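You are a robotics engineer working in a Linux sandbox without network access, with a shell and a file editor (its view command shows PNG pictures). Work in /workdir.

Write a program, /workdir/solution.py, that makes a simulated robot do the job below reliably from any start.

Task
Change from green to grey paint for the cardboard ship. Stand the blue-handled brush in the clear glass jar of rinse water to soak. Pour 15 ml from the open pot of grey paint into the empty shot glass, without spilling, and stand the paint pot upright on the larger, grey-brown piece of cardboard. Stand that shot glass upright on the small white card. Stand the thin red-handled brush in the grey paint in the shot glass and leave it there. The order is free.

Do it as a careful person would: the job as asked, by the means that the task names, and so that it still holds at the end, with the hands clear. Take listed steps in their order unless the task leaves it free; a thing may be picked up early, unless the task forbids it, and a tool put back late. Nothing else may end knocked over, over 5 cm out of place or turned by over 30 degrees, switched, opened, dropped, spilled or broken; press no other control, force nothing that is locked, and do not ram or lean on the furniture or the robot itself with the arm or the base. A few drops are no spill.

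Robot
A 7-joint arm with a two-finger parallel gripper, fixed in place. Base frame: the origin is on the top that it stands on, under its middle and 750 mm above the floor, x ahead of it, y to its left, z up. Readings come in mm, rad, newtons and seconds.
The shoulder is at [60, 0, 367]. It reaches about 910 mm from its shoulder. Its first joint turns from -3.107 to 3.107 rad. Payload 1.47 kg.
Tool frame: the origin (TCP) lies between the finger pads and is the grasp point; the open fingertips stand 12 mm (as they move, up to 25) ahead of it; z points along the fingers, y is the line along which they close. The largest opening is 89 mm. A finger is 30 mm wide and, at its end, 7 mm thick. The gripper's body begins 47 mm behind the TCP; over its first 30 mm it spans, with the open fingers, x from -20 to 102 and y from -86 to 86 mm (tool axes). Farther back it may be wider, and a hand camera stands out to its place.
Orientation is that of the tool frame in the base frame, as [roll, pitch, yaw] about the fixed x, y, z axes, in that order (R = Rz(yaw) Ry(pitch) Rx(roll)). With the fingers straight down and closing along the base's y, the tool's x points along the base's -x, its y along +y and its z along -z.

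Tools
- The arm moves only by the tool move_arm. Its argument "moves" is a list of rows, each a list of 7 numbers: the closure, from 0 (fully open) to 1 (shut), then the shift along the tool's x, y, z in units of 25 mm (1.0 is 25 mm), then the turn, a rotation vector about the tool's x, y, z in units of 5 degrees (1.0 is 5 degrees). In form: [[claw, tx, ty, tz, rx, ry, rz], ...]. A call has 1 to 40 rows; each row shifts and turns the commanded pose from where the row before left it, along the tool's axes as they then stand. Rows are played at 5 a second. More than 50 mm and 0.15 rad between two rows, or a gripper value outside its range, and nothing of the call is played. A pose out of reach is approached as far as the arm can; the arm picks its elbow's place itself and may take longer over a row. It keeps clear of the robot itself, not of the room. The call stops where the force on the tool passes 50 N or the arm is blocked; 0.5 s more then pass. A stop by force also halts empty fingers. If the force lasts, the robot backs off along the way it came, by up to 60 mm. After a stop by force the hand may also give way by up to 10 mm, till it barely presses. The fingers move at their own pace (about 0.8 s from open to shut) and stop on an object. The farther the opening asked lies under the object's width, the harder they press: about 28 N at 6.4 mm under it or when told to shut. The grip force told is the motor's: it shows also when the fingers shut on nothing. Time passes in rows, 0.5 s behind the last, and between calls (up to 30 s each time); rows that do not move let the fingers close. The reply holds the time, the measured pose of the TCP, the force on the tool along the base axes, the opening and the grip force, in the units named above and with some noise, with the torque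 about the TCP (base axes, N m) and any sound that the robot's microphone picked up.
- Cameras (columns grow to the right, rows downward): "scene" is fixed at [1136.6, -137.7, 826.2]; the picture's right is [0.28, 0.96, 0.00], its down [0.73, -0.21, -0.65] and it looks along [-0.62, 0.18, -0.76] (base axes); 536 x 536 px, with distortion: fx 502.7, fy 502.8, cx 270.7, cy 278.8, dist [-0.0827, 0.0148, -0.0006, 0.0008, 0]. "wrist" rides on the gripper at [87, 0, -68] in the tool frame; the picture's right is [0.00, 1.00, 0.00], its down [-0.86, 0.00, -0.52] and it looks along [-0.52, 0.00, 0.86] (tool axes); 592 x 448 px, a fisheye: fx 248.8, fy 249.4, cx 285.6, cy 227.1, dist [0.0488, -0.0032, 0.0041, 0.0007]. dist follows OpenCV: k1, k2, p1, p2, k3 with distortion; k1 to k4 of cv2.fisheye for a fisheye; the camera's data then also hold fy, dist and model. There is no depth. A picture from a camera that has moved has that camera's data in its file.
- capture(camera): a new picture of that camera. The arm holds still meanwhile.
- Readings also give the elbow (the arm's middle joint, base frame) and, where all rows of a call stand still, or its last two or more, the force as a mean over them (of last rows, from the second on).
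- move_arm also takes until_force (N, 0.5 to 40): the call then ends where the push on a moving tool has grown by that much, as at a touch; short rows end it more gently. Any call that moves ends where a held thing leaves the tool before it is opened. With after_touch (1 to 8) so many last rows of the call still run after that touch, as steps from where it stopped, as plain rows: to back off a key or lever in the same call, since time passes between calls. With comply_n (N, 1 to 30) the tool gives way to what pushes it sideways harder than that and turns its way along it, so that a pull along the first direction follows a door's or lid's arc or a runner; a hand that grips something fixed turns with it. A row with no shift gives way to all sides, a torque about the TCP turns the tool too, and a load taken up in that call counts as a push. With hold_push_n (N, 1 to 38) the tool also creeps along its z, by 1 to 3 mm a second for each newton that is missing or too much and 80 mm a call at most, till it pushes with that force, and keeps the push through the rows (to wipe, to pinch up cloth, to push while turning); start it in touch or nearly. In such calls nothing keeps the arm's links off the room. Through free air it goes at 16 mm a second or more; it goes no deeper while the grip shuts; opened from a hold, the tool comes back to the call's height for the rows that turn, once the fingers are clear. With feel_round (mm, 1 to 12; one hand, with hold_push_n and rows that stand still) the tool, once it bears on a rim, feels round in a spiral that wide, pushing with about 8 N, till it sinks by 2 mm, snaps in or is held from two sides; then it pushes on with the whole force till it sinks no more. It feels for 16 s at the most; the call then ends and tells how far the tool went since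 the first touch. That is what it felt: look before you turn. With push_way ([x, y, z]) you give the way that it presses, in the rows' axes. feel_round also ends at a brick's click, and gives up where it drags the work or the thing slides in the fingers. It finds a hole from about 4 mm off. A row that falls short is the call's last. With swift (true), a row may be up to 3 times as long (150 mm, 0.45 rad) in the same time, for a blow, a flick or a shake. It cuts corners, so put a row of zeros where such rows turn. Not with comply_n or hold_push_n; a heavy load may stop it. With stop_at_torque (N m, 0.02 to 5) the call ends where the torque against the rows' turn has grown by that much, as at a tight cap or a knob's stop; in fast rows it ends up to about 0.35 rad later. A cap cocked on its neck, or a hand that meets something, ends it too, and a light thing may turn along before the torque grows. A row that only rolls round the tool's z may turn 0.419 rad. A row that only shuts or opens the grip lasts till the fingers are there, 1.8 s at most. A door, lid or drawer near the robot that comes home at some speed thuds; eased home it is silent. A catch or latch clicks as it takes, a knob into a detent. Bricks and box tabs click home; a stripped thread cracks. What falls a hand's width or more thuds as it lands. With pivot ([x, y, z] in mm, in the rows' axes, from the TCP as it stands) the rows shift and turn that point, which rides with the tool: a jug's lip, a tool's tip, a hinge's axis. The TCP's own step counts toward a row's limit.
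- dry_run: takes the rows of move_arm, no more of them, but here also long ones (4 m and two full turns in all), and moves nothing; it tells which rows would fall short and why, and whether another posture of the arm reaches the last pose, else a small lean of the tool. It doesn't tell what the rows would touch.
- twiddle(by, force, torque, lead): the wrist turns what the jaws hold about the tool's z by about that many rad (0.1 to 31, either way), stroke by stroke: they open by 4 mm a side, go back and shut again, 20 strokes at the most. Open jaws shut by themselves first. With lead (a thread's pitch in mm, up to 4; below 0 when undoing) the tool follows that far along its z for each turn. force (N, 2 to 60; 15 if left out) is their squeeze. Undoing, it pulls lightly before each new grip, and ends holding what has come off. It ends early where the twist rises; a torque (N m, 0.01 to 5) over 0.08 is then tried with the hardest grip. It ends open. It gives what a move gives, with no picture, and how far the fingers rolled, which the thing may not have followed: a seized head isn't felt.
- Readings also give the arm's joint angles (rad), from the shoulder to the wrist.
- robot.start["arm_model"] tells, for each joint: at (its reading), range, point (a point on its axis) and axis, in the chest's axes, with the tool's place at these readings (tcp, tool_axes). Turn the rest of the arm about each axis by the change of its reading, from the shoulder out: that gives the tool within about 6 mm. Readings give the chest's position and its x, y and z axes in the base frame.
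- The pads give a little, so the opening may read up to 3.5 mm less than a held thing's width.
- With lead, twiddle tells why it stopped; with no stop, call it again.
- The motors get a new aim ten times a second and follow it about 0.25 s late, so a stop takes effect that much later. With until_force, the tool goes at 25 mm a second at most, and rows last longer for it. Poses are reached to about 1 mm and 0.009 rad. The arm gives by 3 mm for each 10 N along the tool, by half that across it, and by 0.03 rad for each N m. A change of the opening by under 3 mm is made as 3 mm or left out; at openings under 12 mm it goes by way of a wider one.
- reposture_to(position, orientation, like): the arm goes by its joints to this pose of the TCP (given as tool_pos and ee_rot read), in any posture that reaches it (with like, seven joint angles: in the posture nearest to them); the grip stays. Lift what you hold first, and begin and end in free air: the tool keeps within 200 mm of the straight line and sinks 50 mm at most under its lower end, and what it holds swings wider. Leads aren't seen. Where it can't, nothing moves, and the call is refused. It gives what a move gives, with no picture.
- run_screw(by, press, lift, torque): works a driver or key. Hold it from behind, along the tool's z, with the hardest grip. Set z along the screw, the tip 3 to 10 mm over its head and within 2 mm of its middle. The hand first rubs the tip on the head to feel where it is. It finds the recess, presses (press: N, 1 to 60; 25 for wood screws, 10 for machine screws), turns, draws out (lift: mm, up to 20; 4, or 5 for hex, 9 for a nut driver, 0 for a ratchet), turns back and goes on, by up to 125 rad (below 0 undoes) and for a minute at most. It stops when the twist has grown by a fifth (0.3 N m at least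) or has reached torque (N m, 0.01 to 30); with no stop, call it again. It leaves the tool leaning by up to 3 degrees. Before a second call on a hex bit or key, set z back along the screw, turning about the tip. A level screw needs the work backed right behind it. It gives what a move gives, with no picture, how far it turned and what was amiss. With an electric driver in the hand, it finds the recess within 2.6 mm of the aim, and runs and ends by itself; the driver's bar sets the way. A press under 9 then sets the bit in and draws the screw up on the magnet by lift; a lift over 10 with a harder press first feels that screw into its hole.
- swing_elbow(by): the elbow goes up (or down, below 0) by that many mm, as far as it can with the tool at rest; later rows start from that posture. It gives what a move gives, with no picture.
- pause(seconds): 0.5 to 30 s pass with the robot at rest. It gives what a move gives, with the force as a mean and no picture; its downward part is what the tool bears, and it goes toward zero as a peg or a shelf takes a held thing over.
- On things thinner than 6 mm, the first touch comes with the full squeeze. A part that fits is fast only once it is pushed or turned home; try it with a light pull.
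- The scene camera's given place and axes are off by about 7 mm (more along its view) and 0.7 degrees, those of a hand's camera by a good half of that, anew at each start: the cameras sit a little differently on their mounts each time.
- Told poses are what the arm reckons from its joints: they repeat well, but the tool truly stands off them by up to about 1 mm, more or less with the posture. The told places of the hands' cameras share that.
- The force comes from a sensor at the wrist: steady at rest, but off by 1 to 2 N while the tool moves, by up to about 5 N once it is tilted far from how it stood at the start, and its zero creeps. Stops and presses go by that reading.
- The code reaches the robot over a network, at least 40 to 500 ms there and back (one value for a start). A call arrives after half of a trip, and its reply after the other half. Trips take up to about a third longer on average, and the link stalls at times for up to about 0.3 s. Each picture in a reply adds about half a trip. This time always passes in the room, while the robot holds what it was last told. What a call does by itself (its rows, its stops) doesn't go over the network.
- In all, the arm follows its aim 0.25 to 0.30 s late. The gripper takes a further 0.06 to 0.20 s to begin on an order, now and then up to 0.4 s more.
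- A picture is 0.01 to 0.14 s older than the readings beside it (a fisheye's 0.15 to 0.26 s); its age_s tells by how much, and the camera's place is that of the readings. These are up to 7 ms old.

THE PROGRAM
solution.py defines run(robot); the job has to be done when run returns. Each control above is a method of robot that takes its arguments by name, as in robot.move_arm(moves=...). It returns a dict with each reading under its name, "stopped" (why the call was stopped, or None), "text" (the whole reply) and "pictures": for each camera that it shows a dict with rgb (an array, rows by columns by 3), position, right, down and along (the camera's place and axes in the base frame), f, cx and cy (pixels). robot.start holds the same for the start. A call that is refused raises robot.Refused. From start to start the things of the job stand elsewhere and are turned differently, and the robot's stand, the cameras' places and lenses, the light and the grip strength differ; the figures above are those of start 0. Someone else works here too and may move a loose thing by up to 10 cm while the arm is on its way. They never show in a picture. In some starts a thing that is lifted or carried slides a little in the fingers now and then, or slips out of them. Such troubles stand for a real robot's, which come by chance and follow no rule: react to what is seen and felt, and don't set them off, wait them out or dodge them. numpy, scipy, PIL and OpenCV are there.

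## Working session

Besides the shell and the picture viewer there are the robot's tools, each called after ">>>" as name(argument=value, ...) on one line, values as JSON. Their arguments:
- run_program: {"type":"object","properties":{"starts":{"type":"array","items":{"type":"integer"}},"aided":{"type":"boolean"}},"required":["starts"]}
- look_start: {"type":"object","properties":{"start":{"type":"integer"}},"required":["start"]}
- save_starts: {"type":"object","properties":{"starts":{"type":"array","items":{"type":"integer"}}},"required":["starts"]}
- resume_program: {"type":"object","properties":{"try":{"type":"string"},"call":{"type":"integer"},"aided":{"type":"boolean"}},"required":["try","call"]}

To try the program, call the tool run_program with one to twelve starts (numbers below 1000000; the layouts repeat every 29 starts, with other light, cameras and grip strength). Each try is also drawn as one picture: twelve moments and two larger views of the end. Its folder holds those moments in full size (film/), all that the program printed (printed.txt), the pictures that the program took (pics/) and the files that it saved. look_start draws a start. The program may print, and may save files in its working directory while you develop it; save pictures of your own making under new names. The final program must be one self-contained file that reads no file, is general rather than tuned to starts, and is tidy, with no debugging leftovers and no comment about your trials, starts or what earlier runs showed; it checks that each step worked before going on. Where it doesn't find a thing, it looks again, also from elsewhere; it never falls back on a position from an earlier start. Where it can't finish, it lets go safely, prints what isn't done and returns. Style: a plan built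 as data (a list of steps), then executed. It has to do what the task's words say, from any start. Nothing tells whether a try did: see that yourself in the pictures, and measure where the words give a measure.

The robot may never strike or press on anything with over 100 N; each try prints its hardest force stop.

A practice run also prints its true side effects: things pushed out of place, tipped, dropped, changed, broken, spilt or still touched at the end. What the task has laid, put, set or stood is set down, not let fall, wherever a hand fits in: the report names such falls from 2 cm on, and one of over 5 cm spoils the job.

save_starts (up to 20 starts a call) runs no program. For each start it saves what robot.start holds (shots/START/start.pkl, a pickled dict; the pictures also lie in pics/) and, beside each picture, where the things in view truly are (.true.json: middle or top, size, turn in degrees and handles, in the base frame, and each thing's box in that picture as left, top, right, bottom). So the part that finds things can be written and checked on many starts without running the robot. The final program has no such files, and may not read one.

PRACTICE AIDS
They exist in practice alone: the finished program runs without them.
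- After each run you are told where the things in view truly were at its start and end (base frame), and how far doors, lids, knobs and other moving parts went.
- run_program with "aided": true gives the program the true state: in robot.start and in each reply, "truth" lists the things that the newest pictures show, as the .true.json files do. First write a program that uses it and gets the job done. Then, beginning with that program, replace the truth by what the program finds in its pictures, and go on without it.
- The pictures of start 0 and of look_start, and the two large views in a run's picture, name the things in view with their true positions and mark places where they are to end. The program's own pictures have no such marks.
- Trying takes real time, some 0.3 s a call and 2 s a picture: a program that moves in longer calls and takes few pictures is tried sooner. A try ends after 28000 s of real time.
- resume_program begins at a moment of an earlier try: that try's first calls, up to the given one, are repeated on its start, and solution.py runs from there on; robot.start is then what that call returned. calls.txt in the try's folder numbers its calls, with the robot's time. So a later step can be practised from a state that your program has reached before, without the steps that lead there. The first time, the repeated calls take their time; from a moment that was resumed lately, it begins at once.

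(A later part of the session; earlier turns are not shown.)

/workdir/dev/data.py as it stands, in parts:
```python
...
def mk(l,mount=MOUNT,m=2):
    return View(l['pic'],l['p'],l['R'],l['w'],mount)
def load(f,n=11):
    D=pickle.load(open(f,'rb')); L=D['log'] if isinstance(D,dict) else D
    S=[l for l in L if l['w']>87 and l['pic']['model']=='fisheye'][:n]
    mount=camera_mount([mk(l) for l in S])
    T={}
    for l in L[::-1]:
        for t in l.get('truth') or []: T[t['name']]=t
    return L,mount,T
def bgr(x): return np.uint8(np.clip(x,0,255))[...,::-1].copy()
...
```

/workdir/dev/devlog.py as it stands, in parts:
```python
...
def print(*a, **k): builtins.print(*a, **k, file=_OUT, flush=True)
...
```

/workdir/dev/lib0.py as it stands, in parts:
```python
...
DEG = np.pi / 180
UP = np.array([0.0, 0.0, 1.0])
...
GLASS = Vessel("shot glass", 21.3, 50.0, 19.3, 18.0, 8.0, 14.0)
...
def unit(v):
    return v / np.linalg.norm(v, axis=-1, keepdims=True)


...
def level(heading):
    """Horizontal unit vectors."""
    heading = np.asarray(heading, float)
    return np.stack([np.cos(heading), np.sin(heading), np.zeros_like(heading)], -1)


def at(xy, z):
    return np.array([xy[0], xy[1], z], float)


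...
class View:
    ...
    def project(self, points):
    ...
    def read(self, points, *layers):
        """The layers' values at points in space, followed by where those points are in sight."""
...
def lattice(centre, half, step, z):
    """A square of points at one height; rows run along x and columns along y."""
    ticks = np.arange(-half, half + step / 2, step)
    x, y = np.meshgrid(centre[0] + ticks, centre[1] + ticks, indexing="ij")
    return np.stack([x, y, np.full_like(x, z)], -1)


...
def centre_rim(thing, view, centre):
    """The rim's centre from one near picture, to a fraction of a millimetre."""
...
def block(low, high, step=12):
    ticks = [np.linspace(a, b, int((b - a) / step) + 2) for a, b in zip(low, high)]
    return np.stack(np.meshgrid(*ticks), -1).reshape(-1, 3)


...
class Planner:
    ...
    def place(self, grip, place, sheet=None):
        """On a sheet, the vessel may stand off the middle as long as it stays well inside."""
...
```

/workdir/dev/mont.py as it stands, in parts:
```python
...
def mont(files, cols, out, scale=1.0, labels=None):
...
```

```bash
cd /workdir; cat dev/parts/60_plan.py dev/parts/70_job.py
```

```text
# ---------------------------------------------------------------- grips, and ways for the hand

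@dataclass
class Grip:
    """How a thing sits in the hand. A thing's own z runs from its foot (a brush's tip) to its top."""
    thing: object
    foot: np.ndarray    # in the tool frame
    axes: np.ndarray    # the thing's axes in the tool frame
    cost: float = 0.0

    def poses(self, foot, axes):
        """Tool poses that give the thing these poses."""
        frame = axes @ self.axes.T
        return foot - frame @ self.foot, frame

    def spheres(self):
        if isinstance(self.thing, Vessel):
            heights, radius = np.array([15.0, 35.0]), self.thing.radius + 4
        else:
            heights, radius = np.linspace(4, self.thing.length, 14), 8.0
        return np.c_[self.foot + heights[:, None] * self.axes[:, 2], np.full(len(heights), radius)]


def make_grip(thing, pitch, height, ahead, cost, flipped=False):
    """The hand pitched down along the thing's x, with the TCP at a height on its axis or short of it."""
    axes = (facing(0, pitch * DEG) @ turn(flipped * np.pi * UP)).T
    return Grip(thing, axes @ (ahead, 0, -height), axes, cost)


def grips(thing):
    """The grips that suit a thing."""
    if thing is POT:
        return [make_grip(thing, pitch, 30, 0, abs(pitch - 45) * 0.6) for pitch in (38, 45, 52, 59)]
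    if thing is GLASS:
        return [make_grip(thing, pitch, height, ahead, 1.2 * ahead + 0.1 * abs(pitch - 50))
                for pitch in (38, 44, 52, 62) for height, ahead in ((40, 0), (45, 6), (48, 11))]
    choice = []
    for pitch in (0, 12, 22):
        s, c = np.sin(pitch * DEG), np.cos(pitch * DEG)
        ahead = fingertip(0) * c + PAD * s + 1 - thing.radius
        for pinch in thing.pinches:
            height = pinch + fingertip(0) * s - PAD * c * (pitch > 0)
            choice += [make_grip(thing, pitch, height, ahead, 0.3 * pitch + 12 * flipped, flipped) for flipped in (0, 1)]
    return choice


def hand_spheres(width):
    """Spheres (x, y, z, radius) around the hand, in the tool frame; the first eight are the pads."""
    tip, half = fingertip(width), width / 2
    pads = [(x, s * (half + 4.5), tip - z, 8) for x in (-8, 8) for z in (7, 22) for s in (1, -1)]
    sides = [(0, half + 11, tip - 44, 17), (0, half + 27, tip - 64, 19), (0, 0.4 * half + 50, -72, 18),
             (0, 28, -68, 23), (0, 22, -105, 32), (0, 16, -140, 38), (94, 7, -76, 23)]
    middle = [(-47, 0, -86, 21), (-47, 0, -110, 21), (55, 0, -100, 25), (0, 0, -185, 44), (0, 0, -230, 44), (0, 0, -275, 46)]
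    return np.array(pads + [(x, s * y, z, r) for x, y, z, r in sides for s in (1, -1)] + middle)


def spun(angles):
    return turn(np.asarray(angles, float)[..., None] * UP)


def leaning(towards, lean):
    return turn(np.asarray(lean, float)[..., None] * level(towards + np.pi / 2))


def sequence(*poses):
    """Stacks the poses of many candidate ways: places (ways, poses, 3) and frames (ways, poses, 3, 3)."""
    places, frames = zip(*poses)
    return np.stack(places, 1), np.stack(frames, 1)


def only(ways):
    """The poses of a single way."""
    return list(zip(ways[0][0], ways[1][0]))


def pick_ways(grip, place, choices):
    """Straight in along the fingers. A choice is the hand's heading for a vessel, and its roll for a brush."""
    thing, foot, axes = grip.thing, place.centre, spun(choices[:, 0])
    if isinstance(thing, Brush):
        foot = at(foot + thing.length / 2 * level(place.heading), thing.radius)
        axes = spun(place.heading + np.pi) @ turn([0, np.pi / 2, 0]) @ axes
    p, frame = grip.poses(foot, axes)
    return sequence(*[(p - back * frame[:, :, 2], frame) for back in (120, 80, 40, 0)])


def place_ways(grip, place, choices):
    """From where the spot is in sight, over it and down. A choice is a heading and an offset from the spot."""
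    heading = choices[:, 0]
    p, frame = grip.poses(place.centre + choices[:, 1:] @ np.eye(2, 3), spun(heading))
    return sequence((p - 90 * level(heading) + 130 * UP, frame), (p + 70 * UP, frame), (p + 25 * UP, frame), (p, frame))


def pour_pose(grip, glass, heading, tilt):
    """The pot's lip just past the middle of the glass, as low as the pot's side lets it come."""
    s, c = np.sin(tilt), np.cos(tilt)
    bulge, overlap = POT.radius - LIP, GLASS.radius + PAST
    rise = np.minimum((overlap + bulge * c) * c / np.maximum(s, 0.01), POT.top * c + 4 * (1 - s)) + bulge * s + 6
    axes = spun(heading) @ turn([0, tilt, 0])
    lip = glass.centre + (GLASS.top + rise) * UP + PAST * level(heading)
    return grip.poses(lip - axes @ (LIP, 0, POT.top), axes)


def pour_ways(grip, glass, choices):
    heading = choices[:, 0]
    p, frame = pour_pose(grip, glass, heading, 0.0)
    return sequence((p - 70 * level(heading) + 40 * UP, frame),
                    *[pour_pose(grip, glass, heading, tilt * DEG) for tilt in (0, 30, 50, 70, 90)])


def stand_ways(grip, vessel, place, choices):
    """Tip first down to the floor, over towards the rim, and away. A choice is a heading and the way to lean."""
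    heading, towards = choices.T
    depth, inward = vessel.top - vessel.floor, -level(towards)
    floor = place.centre + vessel.floor * UP
    steep = leaning(towards, STEEP) @ spun(heading)
    entry = floor + 0.5 * depth * np.tan(STEEP) * inward
    out, gap = vessel.floor_radius - 8, vessel.mouth - 8
    p, frame = grip.poses(floor + out * inward, leaning(towards, np.arctan2(out + gap, depth)) @ spun(heading))
    return sequence(grip.poses(entry + (depth + 25) * UP, steep), grip.poses(entry, steep), (p, frame),
                    (p - 60 * frame[:, :, 2], frame))


def combinations(*values):
    return np.stack(np.meshgrid(*values), -1).reshape(-1, len(values))


def clearances(chain, tree, p, frame, q, spheres):
    """For each pose, the least gap between the obstacles and the spheres or the forearm."""
    joints = chain.forward(q)[2]
    arm = np.stack([joints[:, 5] + share * (joints[:, 3] - joints[:, 5]) for share in (0, 0.25, 0.5)], 1)
    centres = np.concatenate([p[:, None] + spheres[:, :3] @ np.swapaxes(frame, 1, 2), arm], 1)
    radii = np.r_[spheres[:, 3], 62, 52, 52]
    gaps = tree.query(centres, distance_upper_bound=115)[0] - radii
    over = centres[:, 8:, 2] - radii[8:]
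    return np.minimum(gaps.min(1), 2 * over.min(1))


def strain(chain, q, miss):
    """The cost of postures that are stretched, folded or twisted."""
    spare = REACH - np.linalg.norm(chain.forward(q)[2][:, 5] - SHOULDER, axis=1)
    excess = np.maximum(np.abs(q) - (3.0, 2.0, 0.2, 2.5, 2.0, 2.4, 2.7), 0)
    return (1000 * (miss > 1) + 300 * (spare < 2) + 0.12 * np.maximum(18 - spare, 0) ** 2
            + excess @ (0, 0, 15, 25, 20, 20, 25) + 200 * np.maximum(q[:, 3] - 2.9, 0))


def crowding(gap, wanted=30):
    return 0.04 * np.maximum(wanted - gap, 0) ** 2 + 12 * np.maximum(6 - gap, 0)


@dataclass
class Way:
    cost: float
    gap: float
    choice: np.ndarray
    start: tuple        # the pose in which it begins
    q: np.ndarray       # and the posture


class Planner:
    """Chooses grips and ways that the arm can reach and that keep clear of things."""

    def __init__(self, arm, desk):
        self.arm, self.chain, self.desk = arm, arm.chain, desk

    def best(self, ways, choices, costs, tree, width):
        """The cheapest of the candidate ways, each tried with the wrist bent either way."""
        places, frames, choices, costs = (np.concatenate([value, value]) for value in (*ways, choices, costs))
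        q = self.chain.seed(places[:, 0], frames[:, 0], np.repeat((1, -1), len(costs) // 2))
        spheres, postures, worst, gap = hand_spheres(width), [], 0, np.inf
        for p, frame in zip(np.swapaxes(places, 0, 1), np.swapaxes(frames, 0, 1)):
            q, miss = self.chain.solve(p, frame, q, 14 if postures else 30)
            worst = np.maximum(worst, strain(self.chain, q, miss))
            gap = np.minimum(gap, clearances(self.chain, tree, p, frame, q, spheres))
            postures.append(q)
        swing = np.abs(np.diff(postures, axis=0)).max((0, 2))
        total = (costs + worst + crowding(gap) + 20 * np.maximum(swing - 0.7, 0)
                 + 0.7 * np.abs(postures[0] - self.arm.q)[:, 4:].sum(1))
        k = np.argmin(total)
        return Way(total[k], gap[k], choices[k:k + 1], (places[k, 0], frames[k, 0]), postures[0][k])

    @staticmethod
    def headings(place, step):
        return bearing(place.centre) + np.arange(-(150 // step), 150 // step + 1) * step * DEG

    @staticmethod
    def slant(place, headings):
        return 2 * (headings - bearing(place.centre)) ** 2

    def pick(self, grip):
        thing = grip.thing
        place = self.desk.places[thing]
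        if isinstance(thing, Vessel):
            choices = self.headings(place, 7)[:, None]
            costs = self.slant(place, choices[:, 0])
        else:
            choices = np.array([[0], [7], [-7], [14], [-14]]) * DEG
            costs = 0.15 * (choices[:, 0] / DEG) ** 2
        return self.best(pick_ways(grip, place, choices), choices, costs, self.desk.obstacles(thing), thing.gape)

    def place(self, grip, place, sheet=None):
        """On a sheet, the vessel may stand off the middle as long as it stays well inside."""
        offsets = np.zeros((1, 2))
        if sheet:
            room = np.array([sheet.length, sheet.width]) / 2 - 27
            offsets = (combinations((-1, -0.5, 0, 0.5, 1), (-1, 0, 1)) * room) @ spun(place.heading)[:2, :2].T
        headings = self.headings(place, 10)
        choices = np.c_[np.repeat(headings, len(offsets)), np.tile(offsets, (len(headings), 1))]
        costs = self.slant(place, choices[:, 0]) + 0.7 * np.hypot(choices[:, 1], choices[:, 2])
        tree = self.desk.obstacles(grip.thing)
        costs += 3 * crowding(tree.query(place.centre + choices[:, 1:] @ np.eye(2, 3) + 10 * UP)[0] - grip.thing.radius, 20)
        return self.best(place_ways(grip, place, choices), choices, costs, tree, grip.thing.gape)

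    def pour(self, grip, glass):
        choices = self.headings(glass, 7)[:, None]
        return self.best(pour_ways(grip, glass, choices), choices, self.slant(glass, choices[:, 0]),
                         self.desk.obstacles(POT, GLASS), 2 * POT.radius)

    def stand(self, grip, vessel):
        """The brush is to lean away from whatever the hand has yet to get at."""
        brush, place = grip.thing, self.desk.places[vessel]
        choices = combinations(self.headings(place, 20), bearing(place.centre) + np.arange(0, 360, 30) * DEG)
        costs = self.slant(place, choices[:, 0])
        handles = [np.linspace(*resting(brush, vessel, place, towards), 8)[4:] for towards in choices[:, 1]]
        costs += crowding(self.desk.obstacles(brush, vessel).query(handles)[0].min(1), 45)
        for other in (RED, BLUE, GLASS, JAR):
            if other not in (brush, vessel) and not self.desk.standing:
                apart = np.linalg.norm((handles - self.desk.places[other].centre)[..., :2], axis=-1).min(1)
                costs += 0.15 * np.maximum(220 - apart, 0)
        return self.best(stand_ways(grip, vessel, place, choices), choices, costs, self.desk.obstacles(brush), RELEASE)

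    def viewpoint(self, centre, grip):
        """A pose from which the camera has the place in the free part of its picture."""
        choices = combinations(self.headings(Sighting(centre, 0.0, 1.0), 30), np.array([50, 65, 80]) * DEG, (250, 310))
        frame = facing(choices[:, 0], choices[:, 1])
        if grip and isinstance(grip.thing, Vessel):
            frame = spun(choices[:, 0]) @ grip.axes.T
        sight = frame @ unit(np.array([-0.2, 0.0, 1.0]))
        p = centre + sight * (choices[:, 2] / sight[:, 2])[:, None] - frame @ MOUNT
        costs = 2 * (choices[:, 0] - bearing(centre)) ** 2 + 0.05 * choices[:, 2] + 10 * (1 + sight[:, 2])
        return self.best(sequence((p, frame), (p - 30 * UP, frame)), choices, costs,
                         self.desk.obstacles(*([grip.thing] if grip else [])), OPENING)

    def route(self, way, grip):
        """Postures that lead up, across and down to the start of a way, no higher than is needed."""
        arm, chain = self.arm, self.chain
        spheres = np.vstack([hand_spheres(arm.width)] + ([grip.spheres()] if grip else []))
        tree = self.desk.obstacles(*([grip.thing] if grip else []))
        upright = grip.axes[:, 2] if grip and isinstance(grip.thing, Vessel) else None
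        heights = np.arange(100, 501, 40)
        poses = np.array([arm.p, way.start[0]]), np.array([arm.frame, way.start[1]])
        ladder = [np.array([arm.q, way.q])]
        for height in heights:
            raised = np.c_[poses[0][:, :2], np.maximum(poses[0][:, 2], height)]
            ladder.append(chain.solve(raised, poses[1], ladder[-1], 8)[0])
        ups, downs = np.swapaxes(ladder, 0, 1)
        best, least = None, np.inf
        for k, band in enumerate(chain.bands(ups[1:], downs[1:], upright)):
            q = np.linspace(band[:-1], band[1:], 3, endpoint=False).reshape(-1, 7)
            p, frames, _, _ = chain.forward(q)
            lowest = (p[:, None, 2] + frames[:, 2] @ spheres[:, :3].T - spheres[:, 3]).min()
            tilt = 0 if upright is None else np.arccos(min(1, (frames @ upright)[:, 2].min())) / DEG
            cost = (crowding(clearances(chain, tree, p, frames, q, spheres).min() - 15, 40) + 0.03 * heights[k]
                    + 0.5 * max(JAR.top + 10 - lowest, 0) + 0.2 * tilt ** 2 + 200 * max(q[:, 3].max() - 2.85, 0))
            if cost < least:
                best, least, info = np.vstack([ups[:k + 1], band, downs[k::-1]]), cost, (heights[k], round(cost), round(tilt))
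        print('route', *info, end=' ')
        return best

    def grip(self, thing, *uses):
        """The grip that serves best for picking the thing up and for all that follows, and its cost."""
        rated = sorted(((grip.cost + self.pick(grip).cost, grip) for grip in grips(thing)), key=lambda pair: pair[0])
        best, least = None, np.inf
        for cost, grip in rated:
            for use in uses:
                cost += use(grip).cost if cost < least else 0
            if cost < least:
                best, least = grip, cost
        return best, least

    def pouring_place(self, pot_grip):
        """Where the glass is, if it can be poured into there, or else a free spot on the bare desk."""
        here = self.desk.places[GLASS]
        staying = self.pour(pot_grip, here).cost
        if staying < 20:
            return here
        spots = self.desk.grid[::3, ::3][ndimage.binary_erosion(self.desk.top, iterations=9)[::3, ::3]]
        spots = spots[(span(spots) > 400) & (span(spots) < 640)]
        room = np.minimum.reduce([self.desk.obstacles(GLASS).query(spots + 10 * UP)[0] - 20]
                                 + [outside(sheet, self.desk.places[sheet], spots) + 25 for sheet in (CARD, CARDBOARD)])
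        order = np.argsort(0.03 * np.linalg.norm(spots - here.centre, axis=1) - np.minimum(room, 110))
        glass_grip, rated = grips(GLASS)[3], [(staying, here)]
        for k in order[:40:4]:
            spot = Sighting(spots[k], 0.0, 1.0)
            rated.append((10 + crowding(room[k] - 20) + self.pour(pot_grip, spot).cost + self.place(glass_grip, spot).cost, spot))
        return min(rated, key=lambda pair: pair[0])[1]


def resting(brush, vessel, place, towards):
    """The two ends of a brush that leans in a vessel."""
    out = vessel.floor_radius - 3
    tip = place.centre + vessel.floor * UP - out * level(towards)
    return tip, tip + brush.length * unit((out + vessel.mouth - 3) * level(towards) + (vessel.top - vessel.floor) * UP)


# ---------------------------------------------------------------- the steps

def shifted(thing, before, after):
    """How far the farthest part of a thing has come."""
    distance = np.linalg.norm((after.centre - before.centre)[:2])
    if isinstance(thing, Vessel):
        return distance
    folds = 2 if isinstance(thing, Sheet) else 1
    return distance + thing.length / 2 * abs(wrap(folds * (after.heading - before.heading))) / folds


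class Job:
    """The steps of the job. Each raises Trouble where it did not work, and may then be run again."""

    def __init__(self, robot):
        self.arm, self.desk, self.planner, self.grip = Arm(robot), None, None, None

    def find_things(self):
        views, heading = survey(self.arm)
        self.desk = Desk(views, heading)
        self.planner = Planner(self.arm, self.desk)
        for thing in THINGS:
            place = find(thing, views, polar(430, heading, 0), 520, 2.0, self.desk.may_hold)
            if place.score < SURE:
                raise Trouble(f"the {thing.name} is not in sight")
            self.desk.note(thing, place)

    def look(self):
        view = self.arm.look()
        self.desk.carve(view)
        return view

    def spot(self, thing, views):
        """Notes where the pictures show the thing, and tells whether they do."""
        place = find(thing, views, self.desk.places[thing].centre, 115, 1.5, self.desk.may_hold)
        print('  spot', thing.name, round(place.score, 2), round(shifted(thing, self.desk.places[thing], place), 1), DEV(thing, place))
        if place.score >= SURE:
            self.desk.note(thing, place)
        return place.score >= SURE

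    def search(self, thing):
        """Looks for a thing from above, from one side after another."""
        centre, views = self.desk.places[thing].centre, []
        for aside in (0, 90, -90):
            self.travel(self.planner.viewpoint(centre + aside * level(bearing(centre) + np.pi / 2), self.grip))
            views.append(self.look())
            if self.spot(thing, views):
                return
        raise Trouble(f"the {thing.name} is not in sight")

    def travel(self, way):
        print('  way', round(way.cost), round(min(way.gap, 99)), way.q.round(1), end=' ')
        self.arm.travel(self.planner.route(way, self.grip), way.start)
        print(np.abs(self.arm.q - way.q).max().round(2))

    def come_to(self, thing, plan):
        """Goes to the start of a planned way and looks; plans anew until the thing is where the plan has it."""
        for _ in range(4):
            before, way = self.desk.places[thing], plan()
            self.travel(way)
            if not self.spot(thing, [self.look()]):
                self.search(thing)
            elif shifted(thing, before, self.desk.places[thing]) < 20:
                return way
        raise Trouble(f"the {thing.name} is not where the hand expects it")

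    def take(self, thing, *uses):
        """Picks a thing up, with a grip that suits what is to be done with it."""
        if self.grip:
            return
        arm, grip = self.arm, None

        def plan():
            nonlocal grip
            grip = self.planner.grip(thing, *uses)[0]
            return self.planner.pick(grip)

        arm.open_to(thing.gape)
        way = self.come_to(thing, plan)
        poses = only(pick_ways(grip, self.desk.places[thing], way.choice))
        p, frame = poses[-1]
        if isinstance(thing, Vessel):
            arm.follow(poses[:-1])
            arm.go(p, step=15)
        else:
            arm.follow(poses[:-1] + [(p + 8 * UP, frame)], step=30)
            touched = arm.touch(p - 5 * UP, 3)
            print('  touch', touched, (arm.p - p).round(1), arm.width)
            arm.go(at(p, arm.p[2] + 2.5))
        arm.open_to(0)
        self.grip = grip
        print('  grip', arm.width, (arm.p - p).round(1), DEVG(self))
        arm.go(arm.aim[0] + 50 * UP, step=12)
        self.look()
        print('  lifted', arm.width, DEVG(self))

    def let_go(self, opening):
        self.arm.open_to(opening)
        self.grip = None

    def set_down(self, spot, sheet=None):
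        """Stands the vessel in the hand on a spot, or on a sheet wherever that now lies."""
        arm, grip = self.arm, self.grip
        if sheet:
            way = self.come_to(sheet, lambda: self.planner.place(grip, self.desk.places[sheet], sheet))
            spot = Sighting(at(self.desk.places[sheet].centre, sheet.top), 0.0, 1.0)
        else:
            way = self.planner.place(grip, spot)
            self.travel(way)
        poses = only(place_ways(grip, spot, way.choice))
        p, frame = poses[-1]
        arm.follow(poses[1:-1] + [(p + 10 * UP, frame)], step=20)
        print('  before down', DEVG(self))
        touched = arm.touch(p - 8 * UP, 3)
        print('  touch', touched, (arm.p - p).round(1))
        self.desk.note(grip.thing, Sighting(arm.p + arm.frame @ grip.foot, 0.0, 1.0))
        self.let_go(grip.thing.gape)
        arm.go(arm.p - 120 * frame[:, 2], step=25)
        self.spot(grip.thing, [self.look()])

    def stand_on(self, vessel, sheet):
        self.take(vessel, lambda grip: self.planner.place(grip, self.desk.places[sheet], sheet))
        self.set_down(None, sheet)

    def ready_glass(self):
        spot = self.planner.pouring_place(grips(POT)[1])
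        if spot is not self.desk.places[GLASS]:
            self.take(GLASS, lambda grip: self.planner.place(grip, spot))
            self.set_down(spot)

    def pour(self, amount):
        arm, places = self.arm, self.desk.places
        self.take(POT, lambda grip: self.planner.pour(grip, places[GLASS]),
                  lambda grip: self.planner.place(grip, places[CARDBOARD], CARDBOARD))
        way = self.come_to(GLASS, lambda: self.planner.pour(self.grip, places[GLASS]))

        def tilt(start, end, swing):
            angles = np.linspace(start, end, 2 + int(abs(end - start) / 8))[1:] * DEG
            arm.follow([pour_pose(self.grip, places[GLASS], way.choice[0, 0], angle) for angle in angles], swing=swing)

        arm.go(*pour_pose(self.grip, places[GLASS], way.choice[0, 0], 0.0), step=25)
        tilt(0, 35, 0.1)
        self.look()
        for angle in (55, 65, 75):
            tilt(35, angle - 10, 0.08)
            tilt(angle - 10, angle, 0.02)
            arm.robot.pause(seconds=2)
            tilt(angle, 35, 0.1)
            self.look()
            print('  poured', angle, DEVG(self))
        tilt(35, 0, 0.1)

    def stand_in(self, brush, vessel):
        arm, places = self.arm, self.desk.places
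        self.take(brush, lambda grip: self.planner.stand(grip, vessel))
        self.search(vessel)
        way = self.planner.stand(self.grip, vessel)
        self.travel(way)
        hover, inside, leaning_, away = only(stand_ways(self.grip, vessel, places[vessel], way.choice))
        self.look()
        print('  hover', DEVG(self))
        arm.go(inside[0] + 12 * UP, step=12)
        touched = arm.touch(inside[0] - 6 * UP, 2.5)
        lift = (arm.p[2] - inside[0][2] + 2) * UP
        print('  touch', touched, (arm.p - inside[0]).round(1), DEVG(self))
        arm.follow([(inside[0] + lift, inside[1]), (leaning_[0] + lift, leaning_[1])], swing=0.05)
        self.look()
        self.let_go(RELEASE)
        self.desk.standing[brush] = resting(brush, vessel, places[vessel], way.choice[0, 1])
        self.desk.trees = {}
        arm.go(away[0] + lift, step=20)
        self.look()


PLAN = [
    ("find the things on the desk", Job.find_things, ()),
    ("have the shot glass where it can be poured into", Job.ready_glass, ()),
    ("pour 15 ml of grey paint into the shot glass", Job.pour, (15.0,)),
    ("stand the paint pot on the cardboard", Job.stand_on, (POT, CARDBOARD)),
    ("stand the shot glass on the white card", Job.stand_on, (GLASS, CARD)),
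    ("stand the blue brush in the rinse jar", Job.stand_in, (BLUE, JAR)),
    ("stand the red brush in the shot glass", Job.stand_in, (RED, GLASS)),
]


def run(robot):
    job = Job(robot)
    for label, step, arguments in PLAN:
        print(label)
        step(job, *arguments)
```

```bash
cd /workdir; cat dev/devlog.py dev/data.py dev/show.py dev/mk.sh dev/r_cal.py; cat runs/014_start4/printed.txt | tail -30
```

```text
# ---- development logging
import pickle, time, sys, traceback
import builtins
_OUT = open('dev.txt', 'w')
def print(*a, **k): builtins.print(*a, **k, file=_OUT, flush=True)
LOG = []; TAG = ['']; TRUTH = {}
def _wrap(robot):
    class W:
        start = robot.start; Refused = robot.Refused; calls = 0
        def __getattr__(s, name):
            f = getattr(robot, name)
            def g(**k):
                r = f(**k); W.calls += 1
                if isinstance(r, dict):
                    if 'tool_pos' in r: W.last = r
                    for t in r.get('truth') or []:
                        old = TRUTH.get(t['name']); TRUTH[t['name']] = t
                    W.trace.append(dict(n=W.calls, name=name, tag=TAG[0], truth=r.get('truth'), **{a: r.get(a) for a in ('clock','tool_pos','ee_rot','gripper_width','force','stopped','joint angles')}))
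                    if r.get('stopped') and 'as was asked' not in r['stopped']: print('  [stop]', W.calls, r['stopped'])
                    if name == 'capture':
                        l = W.last
                        LOG.append(dict(pic=list(r['pictures'].values())[0], p=np.array(l['tool_pos'], float), R=Rotation.from_euler('xyz', l['ee_rot']).as_matrix(), w=l['gripper_width'], truth=r.get('truth'), q=l['joint angles'], tag=sys._getframe(2).f_code.co_name + '/' + sys._getframe(3).f_code.co_name, n=W.calls))
                return r
            return g
    W.last = robot.start; W.trace = []
    return W()
_run = run
def run(robot):
    w = _wrap(robot); t0 = time.process_time()
    try: _run(w)
    except Exception as e: builtins.print('EXC', repr(e), [f'{f.name}:{f.lineno}' for f in traceback.extract_tb(e.__traceback__)[2:]])
    builtins.print('cpu', round(time.process_time() - t0), 'calls', w.calls, 'pics', len(LOG))
    pickle.dump(dict(log=LOG, start=robot.start, trace=w.trace), open('log.pkl', 'wb'))
NAME={POT:'grey paint pot',GLASS:'empty shot glass',JAR:'rinse jar',CARD:'white name card',CARDBOARD:'cardboard test panel',RED:'round paint brush',BLUE:'flat paint brush'}
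def DEV(thing, place):
    t = TRUTH.get(NAME[thing])
    return '' if t is None else f"err {(place.centre[:2] - t['centre'][:2]).round(1)}"
def DEVG(job):
    g, a = job.grip, job.arm; t = TRUTH.get(NAME[g.thing])
    if t is None: return ''
    axis = a.frame @ g.axes[:, 2]; mid = a.p + a.frame @ g.foot + axis * (g.thing.top if isinstance(g.thing, Vessel) else g.thing.length) / 2
    tilt = np.arccos(axis[2]) / DEG; tilt = tilt if isinstance(g.thing, Vessel) else abs(90 - tilt)
    return f"inhand {((t['centre'] - mid) @ a.frame).round(1)} tilt {t['tilt']} vs {tilt:.0f}"
import sys,pickle,glob,json,time; sys.path.insert(0,'/workdir/dev')
from lib0 import *
from mont import *
np.set_printoptions(precision=2,suppress=True,linewidth=170)
def mk(l,mount=MOUNT,m=2):
    return View(l['pic'],l['p'],l['R'],l['w'],mount)
def load(f,n=11):
    D=pickle.load(open(f,'rb')); L=D['log'] if isinstance(D,dict) else D
    S=[l for l in L if l['w']>87 and l['pic']['model']=='fisheye'][:n]
    mount=camera_mount([mk(l) for l in S])
    T={}
    for l in L[::-1]:
        for t in l.get('truth') or []: T[t['name']]=t
    return L,mount,T
def bgr(x): return np.uint8(np.clip(x,0,255))[...,::-1].copy()
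NAME={POT:'grey paint pot',GLASS:'empty shot glass',JAR:'rinse jar',CARD:'white name card',CARDBOARD:'cardboard test panel',RED:'round paint brush',BLUE:'flat paint brush'}
def err(th,s,t):
    e=np.linalg.norm(s.centre[:2]-t['centre'][:2]); a=0
    if isinstance(th,Brush): a=wrap(s.heading-t['yaw']*DEG)/DEG
    if isinstance(th,Sheet): a=wrap(2*(s.heading-t['yaw']*DEG))/2/DEG
    return e,a
def truth_sighting(t): return Sighting(at(t['centre'],0),t.get('yaw',0)*DEG,1.0)
def surveys(): return sorted(glob.glob('/workdir/runs/00[89]_*/log.pkl'),key=lambda f:int(f.split('start')[1].split('/')[0]))
def mkdesk(f):
    L,mount,T=load(f); V=[mk(l,mount) for l in L[:11]]
    d=Desk(V,np.mean([bearing(v.p) for v in V[5:]]))
    for th in THINGS: d.note(th,truth_sighting(T[NAME[th]]))
    return d,V,T
from data import *
D=pickle.load(open(glob.glob(f'/workdir/runs/{sys.argv[1]}*/log.pkl')[0],'rb')); L=D['log']
if len(sys.argv)==2: print([(i,l['tag'].split('/')[1] if l['tag'].startswith('look/') else l['tag'],l['n']) for i,l in enumerate(L)][13:])
else:
    idx=[int(a) for a in sys.argv[4:]]; mont([bgr(L[i]['pic']['rgb']) for i in idx],int(sys.argv[2]),'/workdir/view/a.png',float(sys.argv[3]),idx)
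cd /workdir; cat dev/head.py dev/parts/*.py > dev/lib0.py; cat dev/lib0.py $1 dev/devlog.py > solution.py
def run(robot):
    job=Job(robot); job.find_things(); arm,places=job.arm,job.desk.places
    job.take(POT, lambda grip: job.planner.pour(grip, places[GLASS]))
    way = job.come_to(GLASS, lambda: job.planner.pour(job.grip, places[GLASS])); h=way.choice[0,0]; G=places[GLASS].centre
    def tilt(start, end, swing):
        angles = np.linspace(start, end, 2 + int(abs(end - start) / 8))[1:] * DEG
        arm.follow([pour_pose(job.grip, places[GLASS], h, angle) for angle in angles], swing=swing)
    def weigh(l):
        r=robot.pause(seconds=2); print(l,r['clock'],r['force'],r['torque'])
    up=pour_pose(job.grip, places[GLASS], h, 0.0)
    side=job.grip.poses(G-52*level(h)+8*UP,spun(h))
    arm.go(*up); tilt(0,35,0.1); weigh('0')
    for angle in (57,59,62,66,71,77,83,90,100):
        tilt(35, angle - 10, 0.08); tilt(angle - 10, angle, 0.02); robot.pause(seconds=3); tilt(angle, 35, 0.1); weigh(f'{angle} after'); job.look()
        tilt(35,0,0.1); arm.go(side[0]+60*UP); arm.go(*side); job.look(); arm.go(side[0]+60*UP); arm.go(*up); tilt(0,35,0.1); weigh('   again')
    tilt(35,0,0.1)
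    job.stand_on(POT,CARDBOARD)
    arm.open_to(89)
    for c in (G,np.array([724.,-129,0])):
        b=bearing(c)
        for pitch,dist,off in ((75,150,0),(60,150,0),(45,150,0),(25,150,0)):
            F=facing(b+(0 if c is G else -0.5),pitch*DEG); s=F@unit(np.array([-0.1,0,1.])); p=c+25*UP-s*(dist+25)-F@MOUNT
            w=job.planner.best(sequence((p[None],F[None]),(p[None],F[None])),np.zeros((1,1)),np.zeros(1),job.desk.obstacles(),89)
            if w.gap>8 and w.cost<200: job.travel(w); job.look()
cpu 74 calls 206 pics 41
```

```bash
cd /workdir; cat runs/014_start4/dev.txt | tail -50; cat dev/mont.py; cd dev; python show.py 014 3 0.66 16 17 23 27 31 33 36 37 38
```

```text
  way 8 28 [ 0.6  0.8 -0.   1.5 -0.7  1.3  2.4] route 100 3 0 0.05
  spot grey paint pot 0.43 0.5 err [ 1.  -1.3]
  grip 43.3 [ 0.2  0.4 -0.2] inhand [-0.5  0.1 -0.8] tilt 0 vs 0
  lifted 43.3 inhand [-0.2  0.  -1.2] tilt 0 vs 0
  way 4 45 [ 0.5  0.5 -0.   2.1 -1.   1.   2.5] route 140 4 0 0.02
  spot shot glass 0.9 0.4 err [ 0.2 -0.8]
0 92.6 [0.3, -0.2, -0.5] [0.04, 0.04, -0.01]
57 after 105.2 [0.1, -0.1, -0.4] [0.02, 0.02, 0.0]
   again 119.5 [0.0, -0.1, -0.4] [0.01, 0.0, -0.01]
59 after 132.7 [0.0, 0.0, -0.3] [0.0, 0.01, -0.01]
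   again 145.7 [-0.2, 0.0, -0.4] [-0.01, -0.02, -0.01]
62 after 158.9 [-0.1, 0.0, -0.4] [-0.01, -0.02, -0.01]
   again 172.3 [0.1, 0.0, -0.5] [-0.01, 0.02, -0.01]
66 after 185.9 [0.1, 0.2, -0.5] [-0.03, 0.01, -0.01]
   again 199.2 [0.3, 0.1, -0.3] [-0.02, 0.03, -0.02]
71 after 213.2 [0.2, 0.1, -0.4] [-0.02, 0.03, -0.01]
   again 226.3 [0.1, 0.2, -0.4] [-0.04, 0.02, -0.01]
77 after 242.0 [0.0, 0.0, -0.4] [-0.01, 0.0, -0.01]
   again 255.2 [0.3, 0.0, -0.5] [-0.02, 0.04, -0.01]
83 after 270.5 [0.2, 0.2, -0.4] [-0.04, 0.03, -0.02]
   again 283.6 [-0.1, 0.0, -0.4] [-0.02, -0.01, -0.01]
90 after 299.4 [0.2, 0.4, -0.2] [-0.07, 0.04, -0.02]
   again 312.7 [0.2, 0.3, -0.4] [-0.05, 0.03, -0.01]
100 after 329.5 [0.0, 0.4, -0.4] [-0.08, -0.01, -0.02]
   again 342.9 [0.1, 0.4, -0.5] [-0.08, 0.02, -0.02]
  way 6 67 [ 0.8  0.3 -0.   2.4 -1.   1.   2.5] route 140 5 0 0.0
  spot cardboard 0.63 2.6 err [ 1.4 -0.4]
  before down inhand [-0.2 -0.  -0.9] tilt 0 vs 0
  touch True [-0.4 -0.6 -0.8]
  spot grey paint pot 0.56 0.8 err [ 0.6 -0.3]
  way 9 49 [ 0.   0.2  0.   2.7  0.  -0.  -0. ] route 140 4 0 0.07
  way 10 33 [ 0.   0.4  0.   2.9 -0.  -0.7 -0. ] route 340 10 0 0.01
  way 2 79 [-0.1  0.6 -0.   1.9 -0.4  0.4  0.9] route 340 10 0 0.02
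  way 1 62 [-0.   0.6 -0.1  2.  -1.3  0.3  1.9] route 140 4 0 0.03
  way 17 10 [ 0.1  0.7 -0.1  2.  -2.   0.5  2.6] route 140 4 0 0.03
import cv2, numpy as np, sys
def mont(files, cols, out, scale=1.0, labels=None):
    ims=[cv2.imread(f) if isinstance(f,str) else f for f in files]
    ims=[cv2.resize(i,None,fx=scale,fy=scale,interpolation=cv2.INTER_CUBIC if scale>1 else cv2.INTER_AREA) if scale!=1 else i.copy() for i in ims]
    h=max(i.shape[0] for i in ims); w=max(i.shape[1] for i in ims)
    rows=(len(ims)+cols-1)//cols
    M=np.zeros((rows*h,cols*w,3),np.uint8)
    for k,i in enumerate(ims):
        if labels is not None: cv2.putText(i,str(labels[k]),(5,20),0,0.6,(0,0,255),2)
        M[k//cols*h:k//cols*h+i.shape[0],k%cols*w:k%cols*w+i.shape[1]]=i
    cv2.imwrite(out,M)
def grid(im,half,res):
    im=im[...,::-1].copy()
    for t in range(-half,half+1,5):
        k=int((t+half)/res); L=12 if t%10==0 else 6
        cv2.line(im,(k,im.shape[0]),(k,im.shape[0]-L),(0,0,255),1); cv2.line(im,(0,k),(L,k),(0,0,255),1)
    return im
```

View /workdir/view/a.png

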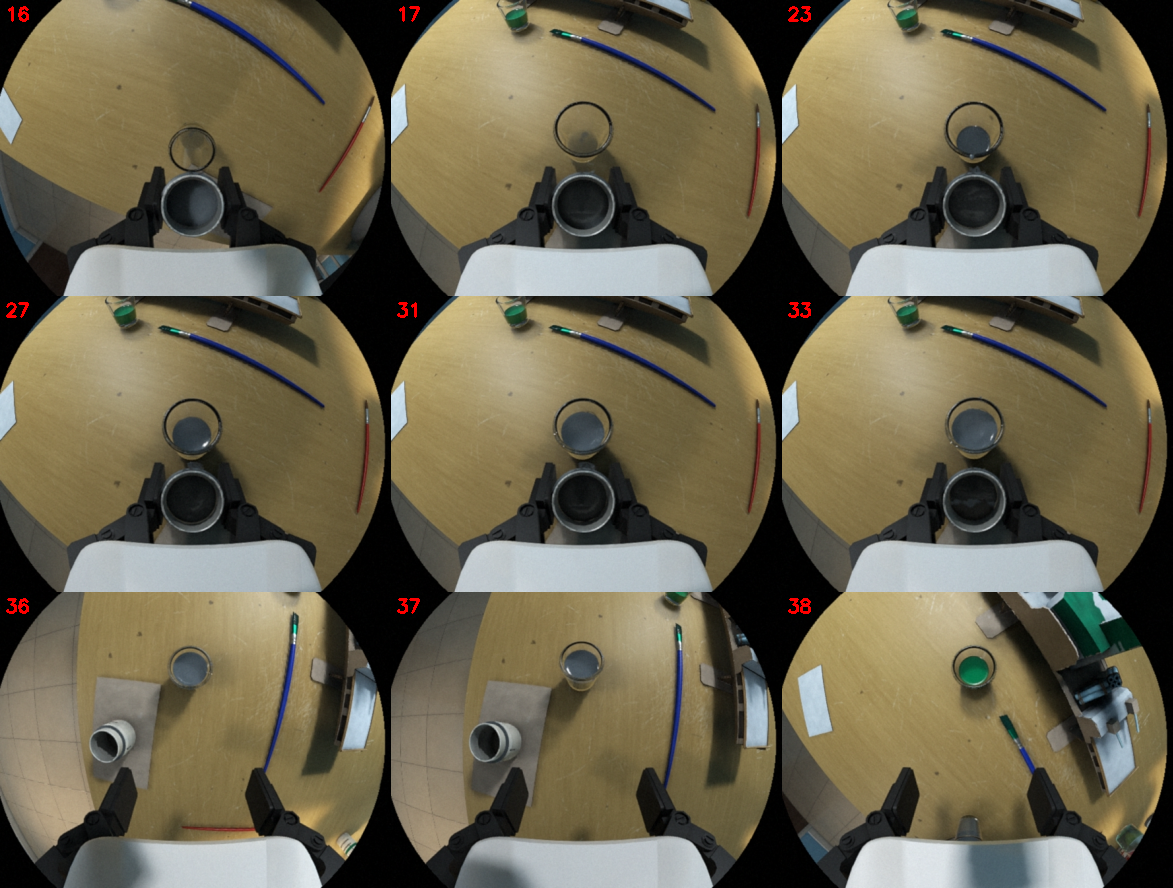

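```bash
cd /workdir/dev; cat > t_vol.py <<'E'
from data import *
L,mount,T=load('/workdir/runs/014_start4/log.pkl',13)
print(mount, T['empty shot glass'], T['grey paint pot'])
G=at(T['empty shot glass']['centre'],0)
ims=[];lab=[]
for i in [22,24,26,28,30,32,23,25,27,29,31,33]:
    v=mk(L[i],mount); uv=v.project([G+32*UP])[0].round().astype(int)
    h=44 if i%2==0 else 55
    c=v.rgb[uv[1]-h:uv[1]+h,uv[0]-h:uv[0]+h]
    ims.append(cv2.resize(bgr(c*1.4),(330,330),interpolation=cv2.INTER_CUBIC)); lab.append(i)
mont(ims,4,'/workdir/view/a.png',1,lab)
for i in (22,23): v=mk(L[i],mount); print(v.place-G)
E
python t_vol.py
```

```text
[ 90.1   -2.36 -76.05] {'name': 'empty shot glass', 'centre': [554.0, 19.0, 25.0], 'size': [43.0, 42.0, 50.0], 'yaw': -28.0, 'tilt': 0, 'foot_top_z': [0.0, 50.0]} {'name': 'grey paint pot', 'centre': [598.0, 95.0, 25.0], 'size': [44.0, 44.0, 50.0], 'yaw': 167.0, 'tilt': 0, 'foot_top_z': [0.0, 50.0]}
[ 22.54 -49.7  184.61]
[-13.27  39.   155.77]
```

View /workdir/view/a.png

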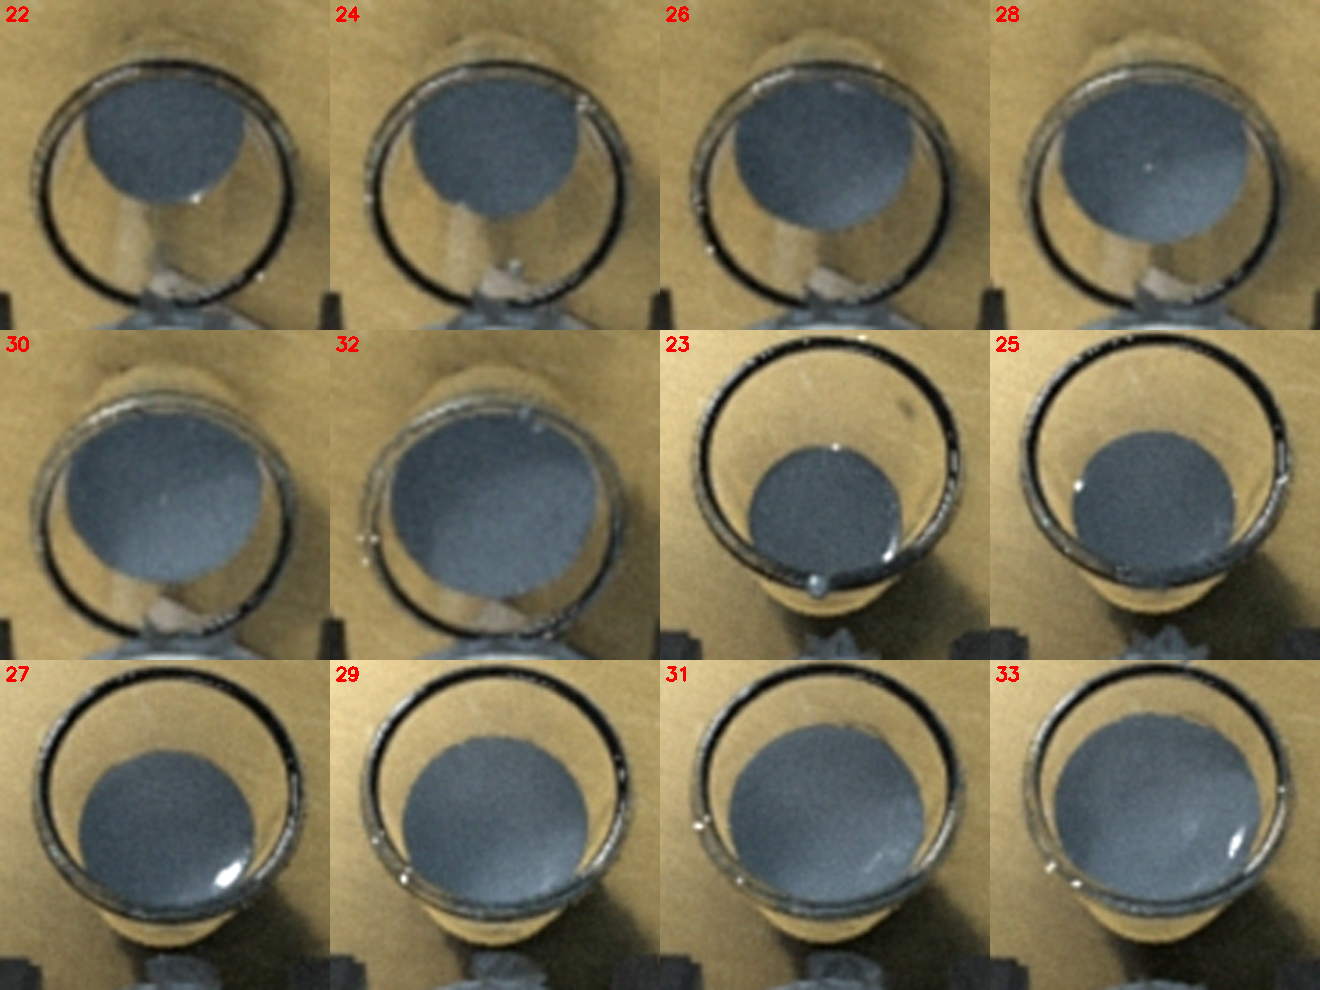

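```bash
cd /workdir/dev; cat > t_vol.py <<'E'
from data import *
L,mount,T=load('/workdir/runs/014_start4/log.pkl',13)
G=at(T['empty shot glass']['centre'],0)
A=level(np.arange(0,360,4)*DEG)
def rays(v,uv):
    q=(uv-v.middle)/v.focus; rd=np.linalg.norm(q,axis=1); t=rd.copy()
    for _ in range(10): t=rd/np.polyval([*v.dist[3::-1],1],t*t)
    return np.c_[q/rd[:,None]*np.sin(t)[:,None],np.cos(t)]@v.axes
def onplane(v,d,z): return v.place+d*((z-v.place[2])/d[:,2])[:,None]
def discedge(v,c):
    lg=np.log(v.rgb+8); grey=(lg[...,2]-lg[...,0]).astype(np.float32)
    g=lattice(c,25,0.5,25); m=v.read(g,grey)[0]>0
    inrim=np.linalg.norm(onplane(v,unit(g.reshape(-1,3)-v.place),50)[:,:2]-c[:2],axis=1).reshape(m.shape)<16.5
    mid=g[m&inrim].mean(0); rr=np.arange(4,24,0.1)
    P=mid+rr[None,:,None]*A[:,None]; prof=v.read(P,v.rgb)[0]; y=prof[...,2]-prof[...,0]
    out=[]
    for k in range(len(A)):
        j=np.argmax(y[k]<-15)
        if j<16 or j>len(rr)-16: continue
        mi=(y[k,j-15]+y[k,j+12])/2; jj=j-15+np.argmax(y[k,j-15:]<mi); p=P[k,jj]
        d=unit(p-v.place)
        if np.linalg.norm(onplane(v,d[None],50)[0,:2]-c[:2])<16.3: out.append(d)
    return np.array(out)
def rimedge(v,c):
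    rr=np.arange(15,25,0.1); P=c+50*UP+rr[None,:,None]*A[:,None]; prof=v.read(P,v.rgb[...,1].copy())[0]
    return rr,prof
for i in range(22,34,2):
    V=[mk(L[j],mount) for j in (i,i+1)]; C=[centre_rim(GLASS,v,G) for v in V]; E=[discedge(v,c) for v,c in zip(V,C)]
    def res(x,k=(0,1)): return np.concatenate([np.linalg.norm(onplane(V[j],E[j],x[0])[:,:2]-C[j][:2],axis=1)-x[1] for j in k])
    f=optimize.least_squares(res,[20,15],loss='soft_l1',f_scale=0.2)
    s=[optimize.least_squares(lambda x:res(x,(k,)),[20,15],loss='soft_l1',f_scale=0.2).x for k in (0,1)]
    def res2(x): return np.concatenate([np.linalg.norm(onplane(V[j],E[j],x[0])[:,:2]-C[j][:2]-x[2:],axis=1)-x[1] for j in (0,1)])
    f2=optimize.least_squares(res2,[20,15,0,0],loss='soft_l1',f_scale=0.2)
    print(i,(C[0]-G)[:2],(C[1]-G)[:2],[len(e) for e in E],f.x,f.fun.std().round(2),s,f2.x,f2.fun.std().round(2))
for i in (16,17):
    v=mk(L[i],mount); c=centre_rim(GLASS,v,G); rr,prof=rimedge(v,c)
    im=np.repeat(np.repeat(prof,4,0),6,1); cv2.imwrite(f'/workdir/view/r{i}.png',np.uint8(np.clip(im*1.5,0,255)))
    print(np.median(prof,0)[::4].round())
E
python t_vol.py
```

```text
22 [ 0.55 -1.1 ] [-0.15 -0.7 ] [51, 54] [17.76 14.61] 0.36 [array([17.01, 14.73]), array([18.32, 14.61])] [17.52 14.74  0.28 -0.12] 0.29
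24 [ 0.4 -0.7] [ 0.15 -0.85] [52, 54] [22.87 15.  ] 0.45 [array([21.45, 15.2 ]), array([23.61, 15.  ])] [22.45 15.16  0.32 -0.27] 0.34
26 [ 0.7  -0.85] [-0.55 -1.  ] [51, 53] [26.99 15.88] 0.33 [array([26.59, 15.97]), array([27.53, 15.74])] [26.92 15.92  0.23 -0.02] 0.28
28 [ 0.7  -0.95] [ 0.   -1.25] [50, 53] [31.24 16.33] 0.34 [array([30.07, 16.58]), array([32.22, 16.08])] [31.06 16.37  0.2  -0.2 ] 0.29
30 [ 0.85 -0.85] [ 0. -1.] [50, 52] [35.35 16.52] 0.32 [array([34.49, 16.71]), array([35.95, 16.4 ])] [35.11 16.61  0.16 -0.15] 0.27
32 [ 0.85 -1.7 ] [ 0.   -0.85] [47, 51] [41.26 16.69] 0.41 [array([41.84, 16.65]), array([40.79, 16.55])] [40.99 16.78  0.16  0.38] 0.28
[ 86.  87.  87.  88.  89.  85.  79.  70.  57.  40.  29.  32.  46.  62.  67.  72.  75.  84.  90.  96.  97.  99. 100. 100. 102.]
[113. 113. 113. 114. 115. 116. 107.  97.  85.  77.  57.  34.  36.  44.  67.  83. 101. 107. 114. 112. 113. 112. 112. 111. 111.]
```

```bash
cd /workdir/dev; cat > t_vol2.py <<'E'
from data import *
L,mount,T=load('/workdir/runs/014_start4/log.pkl',13)
G=at(T['empty shot glass']['centre'],0)
ims=[];lab=[]
for i in [18,19,20,21]:
    v=mk(L[i],mount); uv=v.project([G+32*UP])[0].round().astype(int)
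    h=55
    c=v.rgb[uv[1]-h:uv[1]+h,uv[0]-h:uv[0]+h]
    ims.append(cv2.resize(bgr(c*1.4),(330,330),interpolation=cv2.INTER_CUBIC)); lab.append(i)
for i,c in [(36,G),(37,G),(38,[724,-129,0]),(39,[724,-129,0]),(40,[724,-129,0])]:
    v=mk(L[i],mount); uv=v.project([np.array(c)+25*UP])[0].round().astype(int)
    h=50
    c=v.rgb[uv[1]-h:uv[1]+h,uv[0]-h:uv[0]+h]
    ims.append(cv2.resize(bgr(c*1.4),(330,330),interpolation=cv2.INTER_CUBIC)); lab.append(i)
for i in (14,16,33):
    v=mk(L[i],mount); c=v.rgb[255:365,236:346]
    ims.append(cv2.resize(bgr(c*2.2),(330,330),interpolation=cv2.INTER_CUBIC)); lab.append(i)
mont(ims,4,'/workdir/view/a.png',1,lab)
g=block((-22,-22,2),(22,22,50),0.4); dv=np.prod([44/(int(44/.4)+1)]*2)*48/(int(48/.4)+1)
for body,neck,sh in ((20.3,17,38),(20,16.7,38),(20,20,38),(19,17,38),(17,17,38)):
    r=np.interp(g[:,2],[sh-1,sh+3],[body,neck]); P=g[np.hypot(g[:,0],g[:,1])<r]; out=[]
    for th in (0,50,58,62,66,71,77,83,90,100):
        h=lambda p: p[...,2]*np.cos(th*DEG)-p[...,0]*np.sin(th*DEG)
        lip=max(h(np.array([neck,0,50.])),h(np.array([neck,0,sh+3.])))
        out.append((h(P)<lip).sum()*dv/1000)
    print(body,neck,np.array(out), out[2]-np.array(out[3:]))
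E
python t_vol2.py
```

```text
20.3 17 [57.97 34.97 26.8  22.7  18.87 14.42  9.67  5.57  1.78  0.32] [ 4.1   7.94 12.38 17.13 21.23 25.02 26.48]
20 16.7 [56.21 34.37 26.48 22.46 18.67 14.29  9.58  5.52  1.85  0.31] [ 4.02  7.81 12.19 16.9  20.96 24.63 26.17]
20 20 [60.34 30.62 21.92 17.87 14.15  9.96  5.65  2.25  0.    0.06] [ 4.05  7.77 11.96 16.26 19.67 21.92 21.86]
19 17 [52.04 31.06 23.69 19.87 16.28 12.13  7.74  4.03  0.82  0.12] [ 3.82  7.4  11.55 15.95 19.66 22.87 23.57]
17 17 [43.68 25.43 19.27 15.89 12.7   9.02  5.19  2.1   0.    0.06] [ 3.38  6.57 10.25 14.08 17.16 19.27 19.2 ]
```

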